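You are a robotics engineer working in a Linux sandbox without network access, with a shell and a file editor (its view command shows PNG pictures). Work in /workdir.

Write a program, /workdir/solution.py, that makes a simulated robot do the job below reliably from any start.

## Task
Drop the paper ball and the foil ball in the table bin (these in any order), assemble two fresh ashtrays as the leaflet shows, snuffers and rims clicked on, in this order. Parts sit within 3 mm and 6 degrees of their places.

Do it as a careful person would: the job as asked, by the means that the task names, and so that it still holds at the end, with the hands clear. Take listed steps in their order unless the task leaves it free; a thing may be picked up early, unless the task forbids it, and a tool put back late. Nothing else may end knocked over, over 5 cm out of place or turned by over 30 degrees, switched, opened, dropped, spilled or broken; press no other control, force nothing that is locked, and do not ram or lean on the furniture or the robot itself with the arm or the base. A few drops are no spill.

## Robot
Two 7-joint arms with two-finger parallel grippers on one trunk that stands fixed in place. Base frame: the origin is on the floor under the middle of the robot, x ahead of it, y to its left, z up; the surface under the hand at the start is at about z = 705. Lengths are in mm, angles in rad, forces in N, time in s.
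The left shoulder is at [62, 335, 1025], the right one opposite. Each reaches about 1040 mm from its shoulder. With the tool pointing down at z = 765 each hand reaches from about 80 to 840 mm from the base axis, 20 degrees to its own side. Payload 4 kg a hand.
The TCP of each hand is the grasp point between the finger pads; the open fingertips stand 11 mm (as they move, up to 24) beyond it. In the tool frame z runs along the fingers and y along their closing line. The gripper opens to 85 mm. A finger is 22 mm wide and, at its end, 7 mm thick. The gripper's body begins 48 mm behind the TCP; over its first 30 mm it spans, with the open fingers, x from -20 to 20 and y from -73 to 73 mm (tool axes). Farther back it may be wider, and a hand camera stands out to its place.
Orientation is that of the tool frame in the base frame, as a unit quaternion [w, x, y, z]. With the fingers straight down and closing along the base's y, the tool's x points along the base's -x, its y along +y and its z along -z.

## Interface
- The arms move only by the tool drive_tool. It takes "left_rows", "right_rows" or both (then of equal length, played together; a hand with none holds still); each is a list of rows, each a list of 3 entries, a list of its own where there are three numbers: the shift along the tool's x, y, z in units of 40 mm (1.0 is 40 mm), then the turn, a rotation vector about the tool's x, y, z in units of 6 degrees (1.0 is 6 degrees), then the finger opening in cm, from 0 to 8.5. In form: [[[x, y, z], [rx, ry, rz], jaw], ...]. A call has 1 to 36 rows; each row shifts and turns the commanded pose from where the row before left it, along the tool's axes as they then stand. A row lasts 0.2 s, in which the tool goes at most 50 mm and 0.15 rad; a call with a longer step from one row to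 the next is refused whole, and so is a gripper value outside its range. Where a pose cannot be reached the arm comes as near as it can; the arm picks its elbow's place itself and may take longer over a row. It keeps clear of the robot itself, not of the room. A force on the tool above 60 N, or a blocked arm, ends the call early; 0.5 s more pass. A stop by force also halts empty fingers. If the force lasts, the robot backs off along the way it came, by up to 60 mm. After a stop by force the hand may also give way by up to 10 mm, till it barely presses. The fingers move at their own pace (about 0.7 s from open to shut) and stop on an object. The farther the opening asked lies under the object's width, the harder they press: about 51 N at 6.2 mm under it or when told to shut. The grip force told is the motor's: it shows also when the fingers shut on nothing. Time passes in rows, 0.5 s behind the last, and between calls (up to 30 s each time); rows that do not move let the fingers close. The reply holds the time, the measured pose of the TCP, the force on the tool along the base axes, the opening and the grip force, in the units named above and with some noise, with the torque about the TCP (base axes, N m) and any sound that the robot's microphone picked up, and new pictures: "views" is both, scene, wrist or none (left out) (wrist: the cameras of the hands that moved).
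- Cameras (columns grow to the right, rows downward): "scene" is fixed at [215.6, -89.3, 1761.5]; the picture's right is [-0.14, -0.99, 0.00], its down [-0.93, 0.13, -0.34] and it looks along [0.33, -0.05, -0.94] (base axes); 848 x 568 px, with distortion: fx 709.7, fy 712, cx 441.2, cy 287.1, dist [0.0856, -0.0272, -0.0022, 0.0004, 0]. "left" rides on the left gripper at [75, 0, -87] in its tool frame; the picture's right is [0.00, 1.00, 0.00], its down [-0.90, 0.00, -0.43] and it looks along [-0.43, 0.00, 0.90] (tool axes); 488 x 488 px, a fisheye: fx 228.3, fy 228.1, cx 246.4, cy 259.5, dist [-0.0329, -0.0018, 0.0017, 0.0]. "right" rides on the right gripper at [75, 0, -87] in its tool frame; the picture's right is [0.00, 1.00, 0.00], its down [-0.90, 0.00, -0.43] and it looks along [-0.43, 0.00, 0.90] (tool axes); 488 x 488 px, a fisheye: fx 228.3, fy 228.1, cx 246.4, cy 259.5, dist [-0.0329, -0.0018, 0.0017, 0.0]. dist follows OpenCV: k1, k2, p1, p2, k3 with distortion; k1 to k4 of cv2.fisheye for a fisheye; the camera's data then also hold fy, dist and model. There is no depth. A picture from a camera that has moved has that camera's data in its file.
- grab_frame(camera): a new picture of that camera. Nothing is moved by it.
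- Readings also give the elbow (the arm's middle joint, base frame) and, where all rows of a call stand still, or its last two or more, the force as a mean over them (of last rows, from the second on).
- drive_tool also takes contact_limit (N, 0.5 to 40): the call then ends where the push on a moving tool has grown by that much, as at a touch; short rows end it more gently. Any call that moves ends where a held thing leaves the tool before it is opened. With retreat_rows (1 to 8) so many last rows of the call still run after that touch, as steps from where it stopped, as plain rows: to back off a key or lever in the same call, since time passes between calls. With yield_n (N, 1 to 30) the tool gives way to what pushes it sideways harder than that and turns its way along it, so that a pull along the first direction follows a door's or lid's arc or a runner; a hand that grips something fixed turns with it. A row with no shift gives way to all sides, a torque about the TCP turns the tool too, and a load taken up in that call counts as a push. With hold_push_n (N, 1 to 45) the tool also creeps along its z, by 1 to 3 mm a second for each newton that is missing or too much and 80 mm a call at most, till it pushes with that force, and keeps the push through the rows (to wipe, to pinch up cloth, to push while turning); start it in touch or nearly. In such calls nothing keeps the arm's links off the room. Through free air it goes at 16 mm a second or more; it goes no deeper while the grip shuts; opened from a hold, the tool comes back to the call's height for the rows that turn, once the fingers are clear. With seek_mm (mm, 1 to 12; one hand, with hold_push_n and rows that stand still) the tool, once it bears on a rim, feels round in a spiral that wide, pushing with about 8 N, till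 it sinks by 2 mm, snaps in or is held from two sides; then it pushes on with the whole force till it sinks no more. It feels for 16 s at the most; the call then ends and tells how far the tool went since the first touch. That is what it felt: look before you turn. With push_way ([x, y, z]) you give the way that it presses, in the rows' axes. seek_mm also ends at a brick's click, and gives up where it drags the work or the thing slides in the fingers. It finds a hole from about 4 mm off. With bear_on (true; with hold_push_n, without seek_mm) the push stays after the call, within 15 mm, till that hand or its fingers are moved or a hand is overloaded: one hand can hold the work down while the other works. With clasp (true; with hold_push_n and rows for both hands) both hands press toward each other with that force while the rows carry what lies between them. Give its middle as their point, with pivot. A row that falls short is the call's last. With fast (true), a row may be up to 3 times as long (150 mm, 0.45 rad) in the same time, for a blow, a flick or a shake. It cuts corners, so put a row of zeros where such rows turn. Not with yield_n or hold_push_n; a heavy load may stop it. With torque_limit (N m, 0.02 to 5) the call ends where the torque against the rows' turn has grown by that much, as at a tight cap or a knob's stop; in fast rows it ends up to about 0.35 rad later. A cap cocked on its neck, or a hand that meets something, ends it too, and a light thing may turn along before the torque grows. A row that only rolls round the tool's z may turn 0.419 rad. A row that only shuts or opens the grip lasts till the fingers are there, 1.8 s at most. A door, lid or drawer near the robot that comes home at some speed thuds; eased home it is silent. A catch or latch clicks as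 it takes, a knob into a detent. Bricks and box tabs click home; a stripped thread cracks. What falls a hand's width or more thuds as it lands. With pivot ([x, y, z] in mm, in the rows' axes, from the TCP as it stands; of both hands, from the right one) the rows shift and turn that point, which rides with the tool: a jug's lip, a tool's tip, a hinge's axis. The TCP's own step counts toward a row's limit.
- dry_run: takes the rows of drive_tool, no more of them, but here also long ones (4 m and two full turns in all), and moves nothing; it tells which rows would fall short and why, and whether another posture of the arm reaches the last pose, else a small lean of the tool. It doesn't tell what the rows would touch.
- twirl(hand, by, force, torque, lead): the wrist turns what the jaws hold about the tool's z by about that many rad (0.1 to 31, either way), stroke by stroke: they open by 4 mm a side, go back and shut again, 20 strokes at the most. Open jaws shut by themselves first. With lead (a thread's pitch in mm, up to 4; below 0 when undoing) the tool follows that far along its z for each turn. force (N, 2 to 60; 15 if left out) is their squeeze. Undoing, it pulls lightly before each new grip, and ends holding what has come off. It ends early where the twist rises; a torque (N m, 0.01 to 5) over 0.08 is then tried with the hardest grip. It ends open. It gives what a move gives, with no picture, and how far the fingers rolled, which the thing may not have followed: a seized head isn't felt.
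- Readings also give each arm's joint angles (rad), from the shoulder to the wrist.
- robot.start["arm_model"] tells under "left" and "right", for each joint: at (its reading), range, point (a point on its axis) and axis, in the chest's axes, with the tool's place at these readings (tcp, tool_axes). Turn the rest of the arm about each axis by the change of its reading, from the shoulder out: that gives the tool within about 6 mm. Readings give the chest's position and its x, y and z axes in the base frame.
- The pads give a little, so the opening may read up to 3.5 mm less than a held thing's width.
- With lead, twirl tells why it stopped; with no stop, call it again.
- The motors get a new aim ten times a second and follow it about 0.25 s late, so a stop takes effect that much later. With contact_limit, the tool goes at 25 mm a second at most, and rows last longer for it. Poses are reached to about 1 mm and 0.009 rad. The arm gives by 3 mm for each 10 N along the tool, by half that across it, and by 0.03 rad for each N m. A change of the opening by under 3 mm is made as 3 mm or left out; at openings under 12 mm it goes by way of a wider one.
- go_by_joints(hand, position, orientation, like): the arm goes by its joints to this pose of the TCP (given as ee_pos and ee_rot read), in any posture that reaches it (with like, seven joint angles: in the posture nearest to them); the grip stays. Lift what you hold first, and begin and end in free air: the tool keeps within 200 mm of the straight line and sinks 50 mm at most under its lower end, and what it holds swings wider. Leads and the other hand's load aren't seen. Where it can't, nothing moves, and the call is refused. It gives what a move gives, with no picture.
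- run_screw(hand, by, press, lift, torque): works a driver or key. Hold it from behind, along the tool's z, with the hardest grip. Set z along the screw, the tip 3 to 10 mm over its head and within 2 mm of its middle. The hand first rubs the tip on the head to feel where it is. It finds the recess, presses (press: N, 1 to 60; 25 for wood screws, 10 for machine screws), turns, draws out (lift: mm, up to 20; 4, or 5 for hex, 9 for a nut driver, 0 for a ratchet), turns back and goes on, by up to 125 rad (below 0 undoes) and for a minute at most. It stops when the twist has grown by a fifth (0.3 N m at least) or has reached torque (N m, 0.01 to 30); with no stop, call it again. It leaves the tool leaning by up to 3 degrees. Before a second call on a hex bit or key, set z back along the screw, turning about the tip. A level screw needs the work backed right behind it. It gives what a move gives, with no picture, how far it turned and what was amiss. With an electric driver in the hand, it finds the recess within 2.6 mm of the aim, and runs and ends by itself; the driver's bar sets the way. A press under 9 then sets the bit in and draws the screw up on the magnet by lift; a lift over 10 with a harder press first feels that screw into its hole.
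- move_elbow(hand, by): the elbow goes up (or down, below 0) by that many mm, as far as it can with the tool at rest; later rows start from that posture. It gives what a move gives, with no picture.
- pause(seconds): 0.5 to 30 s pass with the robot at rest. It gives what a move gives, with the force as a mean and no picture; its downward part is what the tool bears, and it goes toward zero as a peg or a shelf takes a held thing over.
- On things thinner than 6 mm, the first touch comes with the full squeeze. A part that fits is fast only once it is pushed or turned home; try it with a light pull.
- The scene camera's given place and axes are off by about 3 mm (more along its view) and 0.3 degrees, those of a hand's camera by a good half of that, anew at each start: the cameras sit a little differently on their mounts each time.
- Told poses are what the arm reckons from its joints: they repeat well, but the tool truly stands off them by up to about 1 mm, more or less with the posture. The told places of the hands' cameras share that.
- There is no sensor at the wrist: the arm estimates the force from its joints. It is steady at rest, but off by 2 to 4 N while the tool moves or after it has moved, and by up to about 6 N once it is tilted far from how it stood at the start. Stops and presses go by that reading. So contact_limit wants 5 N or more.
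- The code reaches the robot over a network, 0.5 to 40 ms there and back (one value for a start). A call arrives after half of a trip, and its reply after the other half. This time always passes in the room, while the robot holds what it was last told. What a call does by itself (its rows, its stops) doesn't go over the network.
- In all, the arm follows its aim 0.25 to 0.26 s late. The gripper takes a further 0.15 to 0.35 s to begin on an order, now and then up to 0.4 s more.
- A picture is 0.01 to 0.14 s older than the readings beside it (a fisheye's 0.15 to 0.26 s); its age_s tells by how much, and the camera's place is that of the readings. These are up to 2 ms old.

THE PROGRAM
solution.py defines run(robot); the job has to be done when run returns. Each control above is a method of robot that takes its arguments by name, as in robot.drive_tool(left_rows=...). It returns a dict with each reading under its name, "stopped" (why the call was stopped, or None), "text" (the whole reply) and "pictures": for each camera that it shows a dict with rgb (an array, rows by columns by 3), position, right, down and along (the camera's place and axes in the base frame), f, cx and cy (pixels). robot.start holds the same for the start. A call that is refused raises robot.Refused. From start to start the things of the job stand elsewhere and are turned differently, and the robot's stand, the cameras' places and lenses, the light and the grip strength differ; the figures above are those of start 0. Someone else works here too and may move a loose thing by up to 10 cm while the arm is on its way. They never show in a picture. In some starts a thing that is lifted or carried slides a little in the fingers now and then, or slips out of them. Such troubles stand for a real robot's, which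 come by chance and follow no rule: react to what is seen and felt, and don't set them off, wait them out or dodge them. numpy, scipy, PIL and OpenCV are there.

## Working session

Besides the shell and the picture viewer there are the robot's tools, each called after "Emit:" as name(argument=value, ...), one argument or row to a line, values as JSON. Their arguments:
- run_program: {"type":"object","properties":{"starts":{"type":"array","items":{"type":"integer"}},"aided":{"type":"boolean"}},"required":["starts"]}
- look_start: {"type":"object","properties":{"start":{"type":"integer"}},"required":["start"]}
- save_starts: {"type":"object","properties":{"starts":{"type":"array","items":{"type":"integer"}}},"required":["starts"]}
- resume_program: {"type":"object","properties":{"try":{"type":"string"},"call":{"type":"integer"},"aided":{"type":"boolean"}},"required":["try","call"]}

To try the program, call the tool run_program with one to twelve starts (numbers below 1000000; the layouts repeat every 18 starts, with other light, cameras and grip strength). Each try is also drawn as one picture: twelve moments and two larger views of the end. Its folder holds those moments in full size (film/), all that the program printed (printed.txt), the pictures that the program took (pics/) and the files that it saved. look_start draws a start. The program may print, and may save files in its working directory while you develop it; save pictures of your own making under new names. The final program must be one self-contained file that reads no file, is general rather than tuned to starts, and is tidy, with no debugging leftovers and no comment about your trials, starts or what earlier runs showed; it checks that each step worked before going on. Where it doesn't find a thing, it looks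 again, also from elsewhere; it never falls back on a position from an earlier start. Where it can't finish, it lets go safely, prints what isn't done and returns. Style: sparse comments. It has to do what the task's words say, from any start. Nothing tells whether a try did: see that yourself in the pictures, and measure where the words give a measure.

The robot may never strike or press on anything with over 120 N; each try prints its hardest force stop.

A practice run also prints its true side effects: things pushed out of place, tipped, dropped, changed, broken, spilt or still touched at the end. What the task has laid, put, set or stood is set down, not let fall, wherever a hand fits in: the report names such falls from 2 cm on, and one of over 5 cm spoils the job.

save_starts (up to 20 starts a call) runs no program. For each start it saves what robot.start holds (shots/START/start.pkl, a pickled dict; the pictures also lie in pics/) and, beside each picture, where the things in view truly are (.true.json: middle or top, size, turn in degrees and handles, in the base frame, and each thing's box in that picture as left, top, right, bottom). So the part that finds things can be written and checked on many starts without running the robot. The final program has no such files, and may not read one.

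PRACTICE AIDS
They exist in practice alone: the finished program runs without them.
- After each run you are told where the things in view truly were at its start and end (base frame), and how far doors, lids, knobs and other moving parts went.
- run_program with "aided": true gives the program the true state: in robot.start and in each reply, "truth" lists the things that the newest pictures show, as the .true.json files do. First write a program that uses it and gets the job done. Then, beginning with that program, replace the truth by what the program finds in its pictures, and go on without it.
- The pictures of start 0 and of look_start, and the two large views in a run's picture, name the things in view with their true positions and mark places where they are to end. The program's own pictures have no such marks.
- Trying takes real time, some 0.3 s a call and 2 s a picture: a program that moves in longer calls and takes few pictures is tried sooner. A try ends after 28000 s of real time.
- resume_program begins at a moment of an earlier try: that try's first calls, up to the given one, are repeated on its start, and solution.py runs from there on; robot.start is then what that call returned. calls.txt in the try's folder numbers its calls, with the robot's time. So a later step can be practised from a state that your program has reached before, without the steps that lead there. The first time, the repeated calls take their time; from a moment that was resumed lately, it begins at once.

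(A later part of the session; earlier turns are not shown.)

```bash
cd /workdir/dev && cat p5_job.py
```

```text
# ---------------------------------------------------------------- the job

def ball_grips(hand, ball):
    floor = ball.foot[2]
    pads = np.concatenate([block_points(b, 50) for b in hand_blocks(30)[:2]])
    for cost, rot in attitudes(hand, ball.middle):
        for aside in (0, -3, 3, -6, 6):
            position = ball.middle + rot @ [aside, 0, 15]
            short = max(floor + 2.5 - (position + pads @ rot.T)[:, 2].min(), 0)
            yield cost + 0.08 * aside ** 2 + 0.25 * short ** 2, Pose(position + rot[:, 2] * short / rot[2, 2], rot)


def part_grips(thing):
    part = PARTS[thing.kind]
    for yaw in YAWS:
        rot = thing.frame @ attitude(yaw)
        for offset in {part.offset, -part.offset}:
            yield 0, Pose(thing.foot + rot @ [0, offset, part.tips + tip_reach(part.width)], rot)


def upright_poses(load, foot, yaws):
    """The poses in which the hand stands its load on foot."""
    rots = [attitude(yaw) @ swing(load.axis, UP) for yaw in yaws]
    return [Pose(foot - rot @ load.foot, rot) for rot in rots]


class Job:
    def __init__(self, robot):
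        self.left, self.right = self.hands = Hand(robot, 'left'), Hand(robot, 'right')
        self.table = Table()

    def prepare(self):
        table = self.table
        for hand in self.hands:
            hand.unfold()
        table.find_stand(self.right)
        table.survey(self.right, 130, -90)
        back = [t.foot[0] + t.radius for t in table.things if t.kind in ('bin', 'tray') and t.score > 0.6]
        table.backdrop = Backdrop(max(back + [table.stand.middle[0] + 215]) + 70)
        for hand in (self.right, self.left):
            table.tune_camera(hand)
            table.survey(hand, 0, 290 * hand.sign)
            table.park(hand)

    def release(self, hand):
        self.table.things.append(hand.held())
        self.table.things[-1].score = 2.0
        hand.load = None
        hand.grip(hand.width + 8)
        hand.rise(35)

    def recover(self, hand):
        """After a mishap: note a load that is gone, and get the fingers clear."""
        hand.rest(3)
        if hand.load and not hand.pinches():
            lost = hand.held()
            self.table.things.append(Thing(lost.kind, at_height(lost.foot, TABLE), score=2.0))
            hand.load = None
        if not hand.load and hand.pinches():
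            hand.grip(hand.width + 8)
        hand.drive(hand.rows([shifted(hand.pose, UP * np.clip(850 - hand.pose.position[2], 1, 45))], 15))

    def persist(self, hand, step, *arguments):
        """Repeat a step until it finds its work done."""
        trouble = 'the result was not right'
        for _ in range(12):
            try:
                if step(hand, *arguments):
                    return
            except Mishap as mishap:
                trouble = mishap
                self.recover(hand)
        raise Stuck(trouble)

    # The balls

    def see_ball(self, view, ball):
        find = find_paper if ball.kind == 'paper ball' else find_gold
        return any(apart(t.middle, ball.middle) < 7 for t in find(view, ball.middle, 30))

    def pick_ball(self, hand, kind):
        table = self.table
        hand.jaw = 85.0
        ball, _ = table.locate(hand, [kind])
        table.forget(ball)
        ball = Thing(kind, at_height(ball.foot, table.support(ball)), score=ball.score)
        table.things.append(ball)
        options = list(ball_grips(hand, ball))
        plans = [(table.choose(hand, options, hand.bulk(opening, 4, False), 3, ball), opening) for opening in (46, 36)]
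        (_, pose), opening = min(plans, key=lambda plan: plan[0][0] - 0.1 * plan[1])
        table.travel(hand, shifted(pose, 55 * UP), 1.0)
        if not self.see_ball(hand.look(), ball):
            ball.score -= 0.2
            raise Mishap('the %s is not where it was seen' % kind)
        hand.grip(opening)
        if hand.feel(pose, 4):
            if hand.pose.position[2] > pose.position[2] + 5:
                raise Mishap('the fingers do not get round the %s' % kind)
            hand.rise(2.5)
        for opening in np.arange(29.5, 12, -3.1):
            hand.grip(opening)
            if hand.squeeze > 6:
                break
        else:
            raise Mishap('the %s was missed' % kind)
        table.forget(ball)
        hand.take(ball)
        hand.rise(35)

    def bin_ball(self, hand, kind):
        table = self.table
        if not hand.load:
            self.pick_ball(hand, kind)
        tub, _ = table.locate(hand, ['bin'], 240)
        options = [(cost, Pose(tub.foot + 88 * UP - rot @ hand.load.middle, rot))
                   for cost, rot in attitudes(hand, tub.foot)]
        _, pose = table.choose(hand, options, hand.bulk(40, 12, False), 6)
        table.travel(hand, shifted(pose, 40 * UP))
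        seen = fit([hand.look()], tub, (10, 10, 1), 0.005)
        if seen.score < 0.5 or apart(seen.foot, tub.foot) > 8:
            raise Mishap('the bin is not where it was seen')
        if hand.feel(pose, 5, 8) or not hand.pinches():
            raise Mishap('the %s did not get into the bin' % kind)
        hand.load = None
        hand.grip(42)
        hand.rise(45)
        hand.jaw = 85.0
        view = table.look_down(hand, tub.foot, 225)
        if shows_in_bin(view, tub, kind):
            return True
        table.note(view)
        table.survey(hand, 130, -90)
        return not table.best(hand, [kind])

    # The parts

    def measure(self, views, thing):
        """The pose of a loose part from a view from above and a slanting one."""
        if thing.kind == 'snuffer':
            return fit(views, thing, (6, 6, 0.1), 0.002, (5, 3, 2))
        free = fit(views, thing, (10, 10, 5), 0.15)
        floor = min((TABLE, BOARD, SEAT, PARTS[thing.kind].rest), key=lambda z: abs(z - free.foot[2]))
        level = fit(views, Thing(thing.kind, free.middle - UP * free.height / 2), (10, 10, 3), 0.0002, (3, 2))
        if free.tilt < 2.5 or free.tilt < 6 and level.score > free.score - 0.05:
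            free = Thing(thing.kind, level.foot, score=level.score)
            if abs(level.foot[2] - floor) < 2.5:
                free = Thing(thing.kind, at_height(level.foot, floor), score=level.score)
        return read_mark(views[0], free)

    def pick_part(self, hand, thing, above):
        table, part = self.table, PARTS[thing.kind]
        _, pose = table.choose(hand, part_grips(thing), hand.bulk(part.opening, 6, False), 4, thing)
        table.travel(hand, shifted(pose, (thing.height + 25) * UP))
        slanting = hand.look()
        table.forget(thing)
        thing = self.measure([above, slanting], thing)
        table.things.append(thing)
        if fit([slanting], thing, (1, 1, 1), 0.01, (2,)).score < 0.4:
            raise Mishap('the %s is not where it was seen' % thing.kind)
        self.grasp(hand, thing)

    def grasp(self, hand, thing):
        table, part = self.table, PARTS[thing.kind]
        _, pose = table.choose(hand, part_grips(thing), hand.bulk(part.opening, 6, False), 4, thing)
        hand.jaw = part.opening
        table.travel(hand, shifted(pose, (thing.height - part.tips + 12) * thing.axis), 0.6)
        if hand.feel(pose, 4):
            if np.linalg.norm(hand.pose.position - pose.position) > 4:
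                raise Mishap('the fingers do not get round the %s' % thing.kind)
            hand.rise(2.5)
        hand.grip(part.squeeze)
        if abs(hand.width - part.width) > 2.5:
            raise Mishap('the %s was missed' % thing.kind)
        table.forget(thing)
        hand.take(thing)
        x, y, z = hand.load.foot
        hand.load = Thing(thing.kind, [x, np.sign(y) * part.offset, z], mark=hand.load.mark)
        hand.rise(25)

    def see_load(self, hand, view):
        """Measure how the part sits in the fingers."""
        view = view.from_hand(hand.pose)
        seen = fit([view], hand.load, (3, 0.1, 1), (0.002, 0.03))
        if seen.score > 0.35:
            hand.load = read_mark(view, seen, near=True)

    def see_seat(self, hand, view):
        """Measure the middle of the work that the hand's load goes on."""
        table = self.table
        kind, z = table.landmark(hand.side)
        table.see_stand(view)
        seen = fit([view], Thing(kind, table.seat(hand.side, z)), (10, 10, 1), 0.002)
        if seen.score < 0.45 or apart(seen.foot, view.position) > 30:
            table.find_stand(hand)
            raise Mishap('the stand is not where it was seen')
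        if hand.load.kind == 'snuffer':
            post = fit([view], Thing('post', at_height(seen.foot, SHAPES['post'].foot)), (3, 3, 0.1), 0.002, (3, 2))
            if post.score > 0.6 and apart(post.foot, seen.foot) < 2.5:
                return post.foot
        return seen.foot

    def seat_poses(self, hand, seat, yaws):
        part = PARTS[hand.load.kind]
        if part.period:
            mark = bearing(swing(hand.load.axis, UP) @ hand.load.mark)
            yaws = self.table.stand.angle - mark + np.arange(0, 6, part.period)
        return upright_poses(hand.load, at_height(seat, part.rest), yaws)

    def place_part(self, hand):
        table, kind = self.table, hand.load.kind
        hand.clicked = False
        part, seat = PARTS[kind], table.seat(hand.side)
        inward = unit(table.stand.middle - seat)
        options = [(1 - pose.rot[:, 0] @ inward, pose) for pose in self.seat_poses(hand, seat, YAWS)]
        _, pose = table.choose(hand, options, hand.bulk(part.width + 8, 6, False), 4)
        height = part.entry + 8 - TABLE + (CAMERA - hand.load.foot)[2]
        view = table.look_down(hand, seat - 10 * pose.rot[:, 0], height, [(0, pose.rot)])
        if not hand.pinches():
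            raise Mishap('the %s slipped out' % kind)
        self.see_load(hand, view)
        load = hand.held()
        view.hide(load.place(np.concatenate([circle(24) * load.radius + UP * z for z in (0, load.height)])))
        seat = self.see_seat(hand, view)
        poses = self.seat_poses(hand, seat, [hand.angles(pose)[1]])
        pose = max(poses, key=lambda p: p.rot[:, 0] @ pose.rot[:, 0])
        table.travel(hand, shifted(pose, (part.entry - part.rest + 6) * UP), 0.3)
        touched = hand.feel(shifted(pose, -8 * UP))
        if touched and hand.pinches() and hand.held().foot[2] > part.rest + 2.5:
            hand.rest(2, hold_push_n=8, seek_mm=3, push_way=(-FLIP * hand.pose.rot[2]).tolist())
        if not touched or not hand.pinches() or hand.held().foot[2] > part.rest + 2.5:
            raise Mishap('the %s does not go into its place' % kind)
        self.release(hand)

    def seated(self, hand, kind):
        """The part, if a view from above shows it down in its place."""
        table, part = self.table, PARTS[kind]
        view = table.look_down(hand, table.seat(hand.side), 195)
        table.built[hand.side].append(kind)
        table.see_stand(view)
        work, z = table.landmark(hand.side)
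        table.built[hand.side].pop()
        work = fit([view], Thing(work, table.seat(hand.side, z)), (10, 10, 5), 0.02)
        if work.score < 0.45 or abs(work.foot[2] - z) > 3.5:
            return None
        thing = Thing(kind, at_height(work.foot, part.rest), score=work.score)
        if kind == 'grate':
            return read_mark(view, thing) if hole_pattern(view, thing)[0] > 0.06 else None
        if kind in ('liner', 'snuffer'):
            thing = fit([view], thing, (5, 5, 5 if kind == 'liner' else 0.1), 0.02, (4, 2.5, 2))
            if thing.score < 0.5 or np.linalg.norm(thing.foot - at_height(work.foot, part.rest)) > 3.5:
                return None
        return read_mark(view, thing)

    def press(self, hand, thing):
        """Press the snuffer or the rim home with the fingertips; tell whether it clicked."""
        hand.jaw = 62.0 if thing.kind == 'rim' else 0.0
        top = at_height(thing.foot, PARTS[thing.kind].rest + thing.height + tip_reach(hand.jaw))
        options = [(0, Pose(top + 8 * UP, attitude(yaw))) for yaw in YAWS]
        _, pose = self.table.choose(hand, options, hand.bulk(hand.jaw, 8, False), 4, thing)
        self.table.travel(hand, pose, 0.5)
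        hand.feel(shifted(pose, -16 * UP))
        for push in (12, 20, 28, 36, 45):
            if not hand.clicked:
                hand.rest(4, hold_push_n=push)
        hand.rise(30)
        return hand.clicked

    def fetch_part(self, hand, kind):
        table = self.table
        thing, view = table.locate(hand, [kind, 'lying ' + kind])
        if kind == 'snuffer':
            table.forget(thing)
            lift = table.support(thing) + (9 if thing.kind == kind else 9.8) - thing.middle[2]
            thing = thing.moved(np.eye(3), lift * UP)
            table.things.append(thing)
        if thing.kind == kind:
            self.pick_part(hand, thing, view)
        else:
            self.stand_up(hand, thing)

    def fit_part(self, hand, kind):
        table = self.table
        if hand.load:
            self.place_part(hand)
        hand.jaw = 85.0
        guess = table.best(hand, [kind])
        thing = guess and apart(guess.foot, table.seat(hand.side)) < 45 and self.seated(hand, kind)
        if not thing:
            self.fetch_part(hand, kind)
            return False
        table.forget(guess)
        table.things.append(thing)
        period = PARTS[kind].period
        if period and abs(wrap(bearing(thing.mark) - table.stand.angle, period)) > 0.065 and not hand.clicked:
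            self.grasp(hand, thing)
            return False
        if kind in ('snuffer', 'rim') and not hand.clicked and not self.press(hand, thing):
            raise Mishap('the %s did not click' % kind)
        table.forget(thing)
        table.built[hand.side].append(kind)
        table.park(hand)
        return True

    # A snuffer on its side

    def top_end(self, hand, snuffer):
        """The snuffer with its axis toward the end that has the narrow bore."""
        across = bearing(snuffer.axis) + np.pi / 2
        rots = [(0, attitude(across)), (0, attitude(across + np.pi))]
        ends = []
        for axis in (snuffer.axis, -snuffer.axis):
            view = self.table.look_down(hand, snuffer.middle + 115 * axis, 135, rots)
            ends.append((view, Thing(snuffer.kind, snuffer.middle - 9 * axis, axis)))
        views = [view for view, _ in ends]
        _, snuffer = max(ends, key=lambda end: narrow_bore(*end))
        return fit(views, snuffer, (3, 3, 0.1), 0.05, (4, 2.5, 2))

    def stand_up(self, hand, snuffer):
        table = self.table
        seen = self.top_end(hand, snuffer)
        axis = unit(at_height(seen.axis, 0))
        table.forget(snuffer)
        snuffer = Thing(snuffer.kind, snuffer.middle - 9 * axis, axis, 1.0)
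        table.things.append(snuffer)
        bulk = hand.bulk(34, 5, False)
        across = np.cross(UP, axis)
        options = []
        for cost, lean, half_turn in ((0, 35, 0), (0, 55, 1), (25, 0, 0), (25, 0, 1)):
            rot = attitude(bearing(axis) + half_turn * np.pi, across * np.radians(lean))
            s, c = np.sin(np.radians(lean)), np.cos(np.radians(lean))
            tips = snuffer.middle + (11 * s - 8.3) * UP + (11 * c - 7.5) * axis * (lean > 0)
            options.append((cost, Pose(tips + tip_reach(19) * rot[:, 2], rot)))
        _, pose = table.choose(hand, options, bulk, 2, snuffer)
        hand.jaw = 34.0
        table.travel(hand, shifted(pose, 35 * UP), 0.6)
        hand.look()
        if hand.feel(pose, 4, 7):
            if np.linalg.norm(hand.pose.position - pose.position) > 4:
                raise Mishap('the fingers do not get round the snuffer')
            hand.rise(1.5)
        hand.grip(10)
        if abs(hand.width - PARTS['snuffer'].width) > 2.5:
            raise Mishap('the snuffer was missed')
        table.forget(snuffer)
        hand.take(snuffer)
        hand.rise(35)
        felt = table.felt
        spots = felt.points[::8, ::8][felt.inside[::8, ::8] > min(40, 0.7 * felt.inside.max())]
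        if pose.rot[2, 2] < 0.95:
            options = [(0, p) for spot in spots for p in upright_poses(hand.load, spot, YAWS[::3])]
        else:
            options = [(0, Pose(spot + 9.8 * UP - rot @ hand.load.middle, rot)) for spot in spots
                       for rot in (attitude(hand.azimuth(spot) + k * np.pi / 2) for k in (1, -1))]
        _, pose = table.choose(hand, options, bulk, 1)
        table.travel(hand, shifted(pose, 15 * UP), 1.0)
        hand.look()
        hand.feel(shifted(pose, -6 * UP), 1.5)
        self.release(hand)


def narrow_bore(view, snuffer):
    """Above zero where the end that faces the view has the narrow bore of the snuffer's top."""
    snuffer = fit([view], snuffer, (3, 3, 1), 0.05, (4, 2.5, 2))
    light = np.log(view.polar(snuffer, np.arange(3, 9.1, 0.5), 18, 48)[0].mean(-1) + 0.1)
    edges = np.abs(np.diff(light, axis=0)).mean(1)
    return np.log(edges[1:5].mean() / edges[7:11].mean())


def run(robot):
    job = Job(robot)
    steps = [('the %s in the bin' % kind, job.right, job.bin_ball, kind) for kind in BALLS]
    steps += [('the %s %s' % (hand.side, kind), hand, job.fit_part, kind)
              for kind in PARTS for hand in (job.right, job.left)]
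    try:
        job.prepare()
        while steps:
            job.persist(*steps[0][1:])
            steps.pop(0)
    except (Stuck, Mishap, robot.Refused) as trouble:
        print('Stopped, as %s. Not done: %s.' % (trouble, ', '.join(step[0] for step in steps)))
```

```bash
cd /workdir/dev && cat p1_shapes.py p2_vision.py
```

```text
"""Bin the two balls, then build two ashtrays on the stand as the leaflet shows."""
from collections import namedtuple
from copy import copy

import cv2
import numpy as np
from scipy.optimize import least_squares
from scipy.spatial.transform import Rotation

TABLE = 705.0
BOARD = TABLE + 8
SEAT = TABLE + 16
RING_PITCH = 112.0
UP = np.array([0.0, 0.0, 1.0])

# Round things. outer, bore: (radius, height) corners of the outline;
# solid: (inner radius, outer radius, top) of the tubes that a hand must miss.
Shape = namedtuple('Shape', 'colour foot outer bore solid')
BALL = [(12.8 * np.cos(a), 11.5 + 11.8 * np.sin(a)) for a in np.linspace(-1.35, 1.35, 9)]
SHAPES = {
    'dish': Shape('steel', BOARD, [(44.2, 1), (44.3, 34)], [], [(41, 44, 34), (0, 44, 4)]),
    'liner': Shape('black', BOARD, [(36.4, 16)], [(5.7, 37)], [(36, 40, 16), (0, 40, 3), (0, 6, 37)]),
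    'grate': Shape('steel', BOARD, [(40.2, 1.5), (40.2, 3)], [], [(0, 40, 3), (0, 11, 14)]),
    'snuffer': Shape('brass', BOARD, [(9.8, 18)], [], [(0, 9.8, 18)]),
    'lying snuffer': Shape('gold', TABLE, [(9.8, 0), (9.8, 18)], [], [(0, 9.8, 18)]),
    'rim': Shape('steel', BOARD, [(47.6, 0), (47.6, 13)], [(28.4, 15)], [(27.5, 47.5, 15)]),
    'ring': Shape('brass', SEAT, [(49.5, 7)], [(44.9, 6)], [(44.5, 49.5, 7)]),
    'seated dish': Shape('steel', SEAT, [(44.2, 34)], [], [(41, 44, 34)]),
    'post': Shape('black', SEAT + 34, [(6.2, 0), (6, 7)], [], [(0, 6, 7)]),
    'bin': Shape('dark', TABLE, [(53, 100)], [], [(52, 56, 100)]),
    'tray': Shape('steel', TABLE, [(60, 2), (62.5, 24)], [], [(58, 62.5, 24), (0, 60, 4)]),
    'bowl': Shape('steel', TABLE, [(74, 2), (77.5, 38)], [], [(0, 77.5, 38)]),
    'foil ball': Shape('gold', TABLE + 2, BALL, [], [(0, 13, 23)]),
    'paper ball': Shape('steel', TABLE + 2, BALL, [], [(0, 13, 23)]),
}


def unit(v):
    return v / (np.linalg.norm(v, axis=-1, keepdims=True) + 1e-12)


def turn(rotvec):
    return Rotation.from_rotvec(rotvec).as_matrix()


def swing(a, b):
    """The least rotation that takes direction a to direction b."""
    n = np.cross(a, b)
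    if np.linalg.norm(n) < 1e-9:
        n = np.cross(a, [0.6, 0.64, 0.48]) * 1e-9
    return turn(unit(n) * np.arctan2(np.linalg.norm(n), np.dot(a, b)))


def heading(angle):
    return np.stack([np.cos(angle), np.sin(angle), np.zeros_like(angle)], -1)


def circle(n):
    return heading(np.arange(n) * 2 * np.pi / n)


def bearing(v):
    return np.arctan2(v[1], v[0])


def wrap(angle, period=2 * np.pi):
    return (angle + period / 2) % period - period / 2


def apart(a, b):
    return np.linalg.norm(np.asarray(a)[..., :2] - np.asarray(b)[..., :2], axis=-1)


def degrees_between(a, b):
    return np.degrees(np.arccos(np.clip(np.dot(a, b), -1, 1)))


def at_height(p, z):
    return np.array([p[0], p[1], z], float)


def ramp(x, low, high):
    return np.clip((x - low) / (high - low), 0, 1)


class Thing:
    """A round thing: the middle of its foot, its axis, and the way to a notch or hole that marks its turn."""

    def __init__(self, kind, foot, axis=UP, score=0.0, mark=np.zeros(3)):
        self.kind, self.shape, self.score, self.mark = kind, SHAPES[kind], score, mark
        self.foot, self.axis = np.array(foot, float), unit(np.array(axis, float))
        self.radius = max(s[1] for s in self.shape.solid)
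        self.height = max(s[2] for s in self.shape.solid)
        self.frame = swing(UP, self.axis)
        self.middle = self.foot + self.axis * self.height / 2
        self.tilt = degrees_between(self.axis, UP)

    def place(self, local):
        return self.foot + local @ self.frame.T

    def moved(self, rot, shift):
        return Thing(self.kind, rot @ self.foot + shift, rot @ self.axis, self.score, rot @ self.mark)

    def distance(self, points):
        d = points - self.foot
        z = d @ self.axis
        r = np.sqrt(np.maximum((d * d).sum(-1) - z * z, 0))
        gaps = []
        for r0, r1, top in self.shape.solid:
            side = np.maximum(r - r1, r0 - r) if r0 else r - r1
            gaps.append(corner_gap(side, np.maximum(z - top, -z)))
        return np.min(gaps, 0)

    def hull(self, n=24):
        around = circle(n)
        return np.concatenate([around * r + UP * z for r, z in self.shape.outer])


class Stand:
    """The stand; angle points along it, from the left ring to the right one."""

    def __init__(self, centre, angle, score=0.0):
        self.middle, self.angle, self.score = at_height(centre, SEAT), angle, score
        self.rings = [Thing('ring', self.middle + k * RING_PITCH / 2 * heading(angle)) for k in (-1, 1)]

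    def distance(self, points):
        d = (points - self.middle) @ turn(UP * self.angle)
        plate = corner_gap(corner_gap(np.abs(d[..., 0]) - 113, np.abs(d[..., 1]) - 57), d[..., 2])
        return np.min([plate] + [ring.distance(points) for ring in self.rings], 0)


class Backdrop:
    """The back of the table, where the leaflet leans."""

    def __init__(self, x):
        self.x = x

    def distance(self, points):
        return self.x + 0.15 * (points[..., 2] - TABLE) - points[..., 0]


def corner_gap(a, b):
    return np.hypot(np.maximum(a, 0), np.maximum(b, 0)) + np.minimum(np.maximum(a, b), 0)


def tip_reach(opening):
    return float(np.interp(opening, [0, 20, 30, 45, 65, 85], [23.7, 23.8, 23.2, 21.5, 17.4, 11]))


def hand_blocks(opening):
    """The hand in its tool frame, as blocks between two rectangles (x0, x1, y0, y1, z); the pads first."""
    e, h = tip_reach(opening), opening / 2
    finger = [((-11, 11, h, h + 7.5, e), (-11, 11, h, h + 7.5, e - 38)),
              ((-9, 9, h + 7, h + 12, e - 7), (-11, 11, h + 7, h + 13, e - 38)),
              ((-14, 14, h, h + 14, e - 38), (-14, 14, h, h + 29, e - 45)),
              ((-14, 14, h + 18, h + 29, e - 45), (-14, 14, 55, 66 + h / 5, -63 - h / 3)),
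              ((-19, 19, h, h + 12, e - 48), (-20, 20, 6, 20, -80))]
    blocks = [[(x0, x1, s * y0, s * y1, z) for x0, x1, y0, y1, z in b] for b in finger for s in (1, -1)]
    return blocks + [((-20, 20, -25, 25, -48), (-20, 20, -42, 42, -80)),
                     ((-32, 32, -38, 38, -96), (-40, 40, -40, 40, -180)),
                     ((-45, 45, -45, 45, -180), (-45, 45, -45, 45, -310)),
                     ((-57, -33, -17, 17, -80), (-57, -33, -17, 17, -120)),
                     ((62, 84, -16, 16, -80), (72, 97, -16, 16, -104)),
                     ((35, 78, -46, 46, -145), (35, 78, -46, 46, -178))]


def block_points(block, spacing):
    a, b = np.array(block, float)
    sizes = (a[1] - a[0], abs(a[3] - a[2]), np.abs(a - b).max())
    u, v, w = (g.ravel() for g in np.meshgrid(*[np.linspace(0, 1, 2 + int(s / spacing)) for s in sizes]))
    r = a + w[:, None] * (b - a)
    return np.stack([r[:, 0] + u * (r[:, 1] - r[:, 0]), r[:, 2] + v * (r[:, 3] - r[:, 2]), -r[:, 4]], 1)


# ---------------------------------------------------------------- pictures

def white_of(rgb):
    pixels = cv2.blur(rgb, (5, 5)).reshape(-1, 3).astype(np.float32)
    pixels = pixels[pixels.max(1) < 245]
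    return np.median(pixels[pixels[:, 2] >= np.percentile(pixels[:, 2], 92)], 0)


def yellowness(c):
    warm = (c[..., 0] + c[..., 1]) / 2
    return (warm - c[..., 2]) / (warm + c[..., 2] + 0.06)


def greenness(c):
    return (c[..., 1] - c[..., 0]) / (c[..., 1] + c[..., 0] + 0.06)


def likeness(c, colour):
    """0 to 1: how well white-balanced colours c match a material."""
    if colour in ('brass', 'gold'):
        return ramp(yellowness(c), 0.24, 0.34)
    if colour == 'dark':
        return 1 - ramp(c[..., 1], 0.1, 0.14)
    if colour == 'felt':
        return ramp(greenness(c), 0.06, 0.12) * ramp(-yellowness(c), -0.2, -0.1)
    grey = 1 - ramp(np.hypot(yellowness(c), greenness(c)), 0.065, 0.115)
    if colour == 'steel':
        return grey * ramp(c[..., 2], 0.22, 0.34)
    return grey * (1 - ramp(c[..., 1], 0.28, 0.42))


def contrast(c, kind):
    """A value that falls outward across the outline of a thing of that kind."""
    colour = SHAPES[kind].colour
    if colour == 'brass':
        return (c[..., 0] + c[..., 1]) / 2 - 0.8 * c[..., 2]
    if colour == 'gold':
        return np.minimum(yellowness(c), 0.42) + 0.15 * (c[..., 0] - 1.4 * c[..., 2])
    if colour == 'steel':
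        return c[..., 2]
    if colour == 'dark':
        return -np.minimum(c[..., 1], 0.25)
    return -0.3 * np.log(np.minimum(c.mean(-1), 0.32) + 0.03)


class View:
    """A white-balanced picture of a hand camera, with the hand and its load masked."""

    def __init__(self, picture, white, mount, pose, opening):
        self.picture = picture
        image = picture['rgb'].astype(np.float32) / white
        light = image.mean(-1, keepdims=True)
        self.image = light + cv2.GaussianBlur(image - light, (0, 0), 1.0)
        self.remount(mount)
        v, u = np.indices(image.shape[:2])
        self.clear = (np.hypot(u - picture['cx'], v - picture['cy']) < min(u.shape) / 2 - 8).astype(np.uint8)
        for block in hand_blocks(opening)[:11]:
            self.hide(pose.position + block_points(block, 15) @ pose.rot.T)

    def hide(self, points):
        hull = cv2.convexHull(self.project(points).round().astype(np.int32))
        cv2.fillConvexPoly(self.clear, hull, 0)
        cv2.polylines(self.clear, [hull], True, 0, 6)

    def remount(self, mount):
        told = np.array([self.picture[k] for k in ('right', 'down', 'along')], float)
        self.position = np.array(self.picture['position'], float) + mount[:3] @ told
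        self.axes = turn(mount[3:]) @ told

    def from_hand(self, pose):
        view = copy(self)
        view.position, view.axes = (self.position - pose.position) @ pose.rot, self.axes @ pose.rot
        return view

    def project(self, points):
        pic, k = self.picture, self.picture['dist']
        x, y, z = np.moveaxis((points - self.position) @ self.axes.T, -1, 0)
        r = np.hypot(x, y) + 1e-9
        t = np.arctan2(r, z)
        s = t * (1 + t * t * (k[0] + t * t * (k[1] + t * t * (k[2] + t * t * k[3])))) / r
        return np.stack([pic['cx'] + pic['f'] * x * s, pic['cy'] + pic.get('fy', pic['f']) * y * s], -1)

    def pixels(self, uv):
        """Colours at a 2-D array of picture points, and whether the view there is free."""
        uv = np.ascontiguousarray(uv, np.float32)
        return (np.maximum(cv2.remap(self.image, uv, None, cv2.INTER_CUBIC), 0),
                cv2.remap(self.clear, uv, None, cv2.INTER_NEAREST) > 0)

    def sample(self, points):
        return self.pixels(self.project(points))

    def plan(self, centre, half, step):
        """The level plane through centre as a map: its points, colours and free mask."""
        g = np.arange(-int(half / step), int(half / step) + 1) * step
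        points = centre + np.stack(np.broadcast_arrays(g[:, None], g[None, :], 0.0), -1)
        return (points,) + self.sample(points)

    def polar(self, thing, radii, height, n=72):
        around = circle(n)
        return self.sample(thing.place(np.array(radii, float)[:, None, None] * around + UP * height))

    def share(self, thing, radii, height, colour):
        colours, free = self.polar(thing, radii, height)
        return likeness(colours, colour)[free].mean() if free.any() else 0.0


def outline(view, thing):
    """Points of the thing (own frame) on its outline in the view, with their outward picture normals."""
    n = 96 if thing.radius > 20 else 40
    corners = thing.hull(n)
    uv = view.project(thing.place(corners))
    order = cv2.convexHull(uv.astype(np.float32), returnPoints=False)[:, 0]
    order = np.append(order, order[0])
    run = np.append(0, np.cumsum(np.linalg.norm(np.diff(uv[order], axis=0), axis=1)))
    marks = np.linspace(0, run[-1], n, endpoint=False)
    loops = [(np.stack([np.interp(marks, run, c) for c in corners[order].T], 1), 1)]
    if thing.shape.bore:
        eye = (view.position - thing.foot) @ thing.frame
        r, z = np.array(thing.shape.bore, float).T
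        around = circle(64 if r[0] > 20 else 24)
        k = np.argmin((r - (around @ eye)[:, None]) / np.maximum(eye[2] - z, 1), 1)
        loops.append((around * r[k, None] + UP * z[k, None], -1))
    normals = []
    for points, sense in loops:
        uv = view.project(thing.place(points))
        normal = unit(np.roll(uv, -1, 0) - np.roll(uv, 1, 0))[:, ::-1] * [1, -1]
        normals.append(normal * sense * np.sign((normal * (uv - uv.mean(0))).sum()))
    return np.concatenate([p for p, _ in loops]), np.concatenate(normals)


def find_edges(view, thing, window):
    """Edges near the outline: own-frame points, normals, picture points, and how many were in free view."""
    local, normal = outline(view, thing)
    uv = view.project(thing.place(local))
    offsets = np.arange(-window - 2, window + 2.1, 0.5)
    line = uv[:, None] + offsets[None, :, None] * normal[:, None]
    tangent = normal[:, None, ::-1] * [1, -1]
    strips = [view.pixels(line + k * tangent) for k in (-1.2, 0, 1.2)]
    value = contrast(np.mean([s[0] for s in strips], 0), thing.kind)
    value = cv2.GaussianBlur(value, (7, 1), 1.2)
    fall = np.where(strips[1][1][:, 2:-2], value[:, :-4] - value[:, 4:], 0)
    offsets = offsets[2:-2]
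    peak = (fall[:, 1:-1] >= fall[:, :-2]) & (fall[:, 1:-1] > fall[:, 2:]) & (fall[:, 1:-1] > 0.03)
    merit = np.sqrt(np.abs(fall[:, 1:-1])) * peak * np.exp(-0.5 * (offsets[1:-1] / window) ** 2)
    i, k = np.arange(len(uv)), merit.argmax(1) + 1
    a, b, c = fall[i, k - 1], fall[i, k], fall[i, k + 1]
    shift = offsets[k] + 0.25 * (c - a) / np.maximum(2 * b - a - c, 1e-6)
    free = view.pixels(uv[None])[1][0]
    good = free & peak.any(1)
    return local[good], normal[good], (uv + shift[:, None] * normal)[good], max(free.sum(), 0.6 * len(uv))


def fit(views, start, slack=(10, 10, 5), lean=0.15, windows=(6, 4, 2.5, 2), guess=None):
    """Fit the thing's outline to the views. slack (mm) and lean (rad) tie it to start."""
    spread = np.array([*slack, *np.broadcast_to(lean, 2)], float)

    def posed(q):
        rot = turn(start.frame[:, :2] @ q[3:])
        return rot, start.middle + q[:3] - rot @ start.middle

    q = np.zeros(5)
    if guess:
        q = np.append(guess.middle - start.middle, np.cross(start.axis, guess.axis) @ start.frame[:, :2])
    score = 0.0
    for window in windows:
        rot, shift = posed(q)
        thing = start.moved(rot, shift)
        edges = [find_edges(v, thing, window) for v in views]
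        if sum(len(e[0]) for e in edges) < 10:
            return Thing(start.kind, start.foot, start.axis, 0.0, start.mark)
        points = [(thing.place(e[0]) - shift) @ rot for e in edges]

        def misses(q):
            rot, shift = posed(q)
            return np.concatenate([((v.project(p @ rot.T + shift) - e[2]) * e[1]).sum(1)
                                   for v, p, e in zip(views, points, edges)])

        miss = misses(q)
        slope = np.stack([(misses(q + d) - miss) / d.sum() for d in np.diag([0.05] * 3 + [1e-3] * 2)], 1)
        step = np.zeros(5)
        for _ in range(5):
            weight = 1 / (1 + ((miss + slope @ step) / (0.25 * window)) ** 2)
            step = -np.linalg.solve(slope.T @ (slope * weight[:, None]) + np.diag(spread ** -2),
                                    slope.T @ (weight * miss) + q / spread ** 2)
        q = q + step
        score = (np.abs(miss + slope @ step) < 0.9).sum() / sum(e[3] for e in edges)
    thing = start.moved(*posed(q))
    thing.score = score
    return thing


def calibrate(views, stand):
    """The hand camera's offset on its mount, from views of the stand's rings from several sides."""
    spread = np.array([2, 2, 3, 0.003, 0.003, 0.003])

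    def apply(q):
        for view in views:
            view.remount(q[:6] * spread)
        return Stand(q[6:8], q[8])

    def misses(q, edges):
        now = apply(q).rings
        return np.concatenate([((v.project(now[i].place(e[0])) - e[2]) * e[1]).sum(1)
                               for v, i, e in edges] + [q[:6] * 0.4] * 25)

    q = np.concatenate([np.zeros(6), stand.middle[:2], [stand.angle]])
    edges = [(v, i, find_edges(v, fit([v], r, (5, 5, 3), 0.01, (8, 5, 3, 2)), 2))
             for v in views for i, r in enumerate(stand.rings)]
    q = least_squares(misses, q, args=(edges,), loss='soft_l1', f_scale=0.5).x
    return q[:6] * spread, Stand(q[6:8], q[8], np.mean(np.abs(misses(q, edges)) < 0.9))


def peaks(score, floor, spacing, most):
    top = cv2.dilate(score, np.ones((spacing, spacing), np.uint8))
    i, j = np.nonzero((score >= top) & (score > floor))
    return [(i[k], j[k]) for k in np.argsort(-score[i, j])[:most]]


def disc_mean(values, inner, outer):
    g = np.arange(-int(outer), int(outer) + 1)
    r = np.hypot(g[:, None], g[None, :])
    kernel = ((r >= inner) & (r <= outer)).astype(np.float32)
    return cv2.filter2D(values.astype(np.float32), -1, kernel / kernel.sum(), borderType=cv2.BORDER_CONSTANT)


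def roundness(value, free, radius):
    """How much of a circle of that radius (in map cells) runs along an outward fall of value."""
    value = cv2.GaussianBlur(value, (0, 0), 1.0)
    slopes = np.gradient(value)
    size = np.hypot(*slopes) + 0.008
    g = np.arange(-int(radius) - 3, int(radius) + 4, dtype=np.float32)
    ways = np.meshgrid(g, g, indexing='ij')
    r = np.hypot(*ways) + 1e-6
    band = np.exp(-0.5 * ((r - radius) / 0.8) ** 2)
    return -sum(cv2.filter2D(s * free / size, -1, band * w / r / band.sum(), borderType=cv2.BORDER_CONSTANT)
                for s, w in zip(slopes, ways))


def hole_pattern(view, grate, near=False):
    """How plainly the grate's two circles of holes show, and the way along its line of four holes."""
    waves = []
    for radius, count in ((19, 8), (30.7, 14)):
        colours, free = view.polar(grate, [radius - 1.5, radius, radius + 1.5], 2.5, 168)
        value, free = np.log(colours[..., 2].mean(0) + 0.1), free.all(0)
        if free.mean() < 0.3:
            return 0.0, grate.mark
        phase = np.exp(1j * count * np.arange(168) * 2 * np.pi / 168)
        waves.append(-((value - value[free].mean()) * phase)[free].mean())
    angles = bearing(grate.mark @ grate.frame) + np.radians(np.arange(-90, 90, 0.25)) / (6 if near else 1)
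    match = [(w * np.exp(-1j * n * angles)).real for w, n in zip(waves, (8, 14))]
    best = np.argmax(match[0] / (abs(waves[0]) + 1e-6) + match[1] / (abs(waves[1]) + 1e-6))
    return min(m[best] for m in match), grate.frame @ heading(angles[best])


def notch_pattern(view, rim):
    """How plainly the rim's three notches show, and the way to one of them."""
    colours, free = view.polar(rim, np.arange(31.0, 44.1, 2.0), 14.5, 720)
    free = free.all(0)
    if free.mean() < 0.3:
        return 0.0, rim.mark
    value = np.log(np.tile(colours.mean(-1), 3) + 0.1)
    fine = np.abs(cv2.GaussianBlur(value, (7, 1), 1.5) - cv2.GaussianBlur(value, (31, 1), 6))
    busy = cv2.blur(np.sqrt(fine.mean(0, keepdims=True)), (31, 1))[0, 720:1440]
    busy = (busy - np.median(busy[free])) * free
    score = busy.reshape(3, 240).sum(0) / np.maximum(free.reshape(3, 240).sum(0), 1.5)
    steps = np.arange(240)
    weight = np.maximum(score - 0.5 * score.max(), 0) * (np.abs(wrap(steps - score.argmax(), 240)) < 30)
    return score.max(), rim.frame @ heading(np.angle((weight * np.exp(2j * np.pi * steps / 240)).sum()) / 3)


def read_mark(view, thing, near=False):
    """Read the turn of a grate or rim from the view, where it shows; near: it is roughly known."""
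    if thing.kind in ('grate', 'rim'):
        plain, mark = hole_pattern(view, thing, near) if thing.kind == 'grate' else notch_pattern(view, thing)
        if plain > 0.025:
            thing.mark = mark
    return thing


def looks_right(view, thing):
    """0 to 1: how well the surface inside the outline fits the kind."""
    kind, top = thing.kind, thing.shape.outer[-1]
    if kind == 'ring':
        colours, free = view.polar(thing, [47.2], 7)
        return ramp(yellowness(colours), 0.15, 0.25)[free].mean() if free.any() else 0.0
    if kind == 'grate':
        return view.share(thing, [25, 37], 3, 'steel') * ramp(hole_pattern(view, thing)[0], 0.02, 0.07)
    if kind == 'rim':
        return (view.share(thing, [32, 37, 42], 14, 'steel') * ramp(notch_pattern(view, thing)[0], 0.01, 0.03)
                * (1.15 - 0.3 * view.share(thing, [8, 16, 22], 14, 'steel')))
    if kind == 'seated dish':
        return ramp(view.share(thing, [42], 34, 'steel'), 0.2, 0.6)
    return view.share(thing, np.linspace(0.15, 0.85, 8) * top[0], top[1], thing.shape.colour) ** 2


def find_round(view, kind, centre, half, foot=None, most=3):
    shape = SHAPES[kind]
    foot = shape.foot if foot is None else foot
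    (radius, top), step = shape.outer[-1], 2.0
    points, colours, free = view.plan(at_height(centre, foot + top), half + radius, step)
    score = roundness(contrast(colours, kind), free, radius / step)
    inner = shape.bore[0][0] / step if shape.bore else 0
    filled = disc_mean(likeness(colours, shape.colour) * free, inner, radius / step)
    score = score * ramp(filled, 0.05, 0.25) if kind == 'ring' else score * ramp(filled, 0.3, 0.7)
    found = []
    for i, j in peaks(score, 0.25, 21, most + 3):
        start = Thing(kind, at_height(points[i, j], foot))
        level = kind not in ('dish', 'liner', 'grate', 'rim')
        thing = fit([view], start, (10, 10, 1 if level else 3), 0.005 if level else 0.08)
        thing.score *= looks_right(view, thing)
        if thing.score > 0.45 and all(apart(thing.foot, t.foot) > radius for t in found):
            found.append(thing)
    return sorted(found, key=lambda t: -t.score)[:most]




def stripes(value, weight):
    """How much a map is striped (0 to 1), and the bearing along which the stripes run."""
    gx, gy = np.gradient(cv2.GaussianBlur(value, (0, 0), 1.2))
    slope = gx + 1j * gy
    total = (weight * slope ** 2 / (np.abs(slope) + 1e-6) ** 0.5).sum()
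    return abs(total) / ((weight * np.abs(slope) ** 1.5).sum() + 1e-9), np.angle(-total) / 2


def around_cells(values, radius, n):
    """For each cell of the map, the values of n cells round it."""
    return np.stack([np.roll(values, np.round(-radius * way[:2]).astype(int), (0, 1)) for way in circle(n)])


def gold_thing(view, point):
    """Tell whether a small golden blob is an upright snuffer, a lying one or the foil ball."""
    ray = (point - view.position) / (point - view.position)[2]

    def fitted(kind, foot, axis=UP):
        return fit([view], Thing(kind, foot, axis), (6, 6, 0.1), 0.002, (5, 3, 2))

    cap = fitted('snuffer', point + 8 * ray - 18 * UP)
    hole, face = (np.median(view.polar(cap, r, 18, 24)[0][..., 0]) for r in ([1, 2, 3], [7.5, 8.5]))
    if hole < 0.65 * face and cap.score > 0.75:
        return cap
    points, colours, free = view.plan(point, 9, 0.5)
    striped, angle = stripes(np.log(colours.mean(-1) + 0.1), free * (apart(points, point) < 6.5))
    ball = fitted('foil ball', point - 11.5 * UP)
    deep = np.percentile(yellowness(colours)[apart(points, point) < 9], 80)
    if 4 * (deep - 0.63) + 2 * (view.share(ball, [11], 11.5, 'gold') - 0.75) - 2 * max(striped - 0.6, 0) > 0:
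        return ball
    return fitted('lying snuffer', point - 9 * heading(angle), heading(angle))


def find_gold(view, centre, half):
    points, colours, free = view.plan(centre, half + 20, 1.5)
    gold = ramp(yellowness(colours), 0.28, 0.38)
    glints = cv2.morphologyEx(gold, cv2.MORPH_CLOSE, np.ones((9, 9))) * (colours[..., 0] > 0.8)
    gold = np.maximum(gold, glints)
    inside = around_cells(disc_mean(gold * free, 0, 2), 4.6, 8)
    beyond = np.sort(around_cells(disc_mean(np.maximum(gold, ~free), 0, 1.5), 14, 16), 0)
    score = (inside.min(0) + inside.mean(0)) / 2 + 0.1 * disc_mean(gold, 0, 10) - beyond[-5:].mean(0)
    found = []
    for i, j in peaks(score, 0.35, 15, 5):
        found.append(gold_thing(view, points[i, j]))
        found[-1].score = 0.5 + score[i, j] / 2
    return found


def find_paper(view, centre, half):
    """Pale, crumpled blobs with a sharp round outline."""
    points, colours, free = view.plan(centre, half + 20, 1.0)
    light = np.log(colours.mean(-1) + 0.1)
    gx, gy = np.gradient(cv2.GaussianBlur(light, (0, 0), 0.9) - cv2.GaussianBlur(light, (0, 0), 3))
    grain = (gx + 1j * gy) ** 2 / (gx * gx + gy * gy + 0.005 ** 2)
    grain = around_cells(disc_mean(grain.real, 0, 3) + 1j * disc_mean(grain.imag, 0, 3), 13, 12)
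    arcs = (grain * np.exp(-4j * np.pi * np.arange(12) / 12)[:, None, None]).real
    (xx, xy), (_, yy) = np.gradient(gx), np.gradient(gy)
    crumple = np.log(np.abs(np.abs(xx + yy) - np.hypot(xx - yy, 2 * xy)) + 0.001)
    pale = likeness(colours, 'steel') * free
    stands_out = disc_mean(crumple, 0, 9) - disc_mean(crumple, 17, 24) + 0.6 * (1 - disc_mean(pale, 17, 24))
    score = 2.5 * np.sort(arcs, 0)[:8].mean(0) * ramp(disc_mean(pale, 0, 11), 0.6, 0.9)
    found = [Thing('paper ball', points[i, j] - 11.5 * UP, score=score[i, j] * ramp(stands_out[i, j], 0.2, 0.8))
             for i, j in peaks(score * (stands_out > 0.3), 0.35, 21, 8)]
    return [t for t in found if t.score > 0.3]


def shows_in_bin(view, tub, kind):
    points, colours, _ = view.plan(tub.foot + 15 * UP, 60, 1.0)
    value = colours[..., 0] - colours[..., 2] if kind == 'foil ball' else colours[..., 2]
    inside = apart(points, tub.foot) < 43
    blob = disc_mean(value, 0, 9)[inside]
    return blob.max() > 1.6 * np.median(blob) + 0.012


class Felt:
    """The green boards as one view shows them."""

    def __init__(self, view):
        self.points, colours, free = view.plan(at_height(view.position, BOARD), 220, 2.0)
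        felt = cv2.medianBlur(((likeness(colours, 'felt') > 0.3) & free).astype(np.uint8), 5)
        for patch in cv2.findContours(felt, cv2.RETR_EXTERNAL, cv2.CHAIN_APPROX_SIMPLE)[0]:
            if cv2.contourArea(patch) < 150:
                cv2.drawContours(felt, [patch], -1, 0, -1)
        felt = cv2.morphologyEx(felt, cv2.MORPH_CLOSE, np.ones((19, 19), np.uint8))
        self.inside, self.outside = (2 * cv2.distanceTransform(m, cv2.DIST_L2, 5) for m in (felt, 1 - felt))

    def distance(self, points):
        cells = np.clip(np.round((points - self.points[0, 0]) / 2).astype(int), 0, len(self.points) - 1)
        return corner_gap(np.minimum(self.outside[cells[..., 0], cells[..., 1]], 500) - 6, points[..., 2] - BOARD)
```

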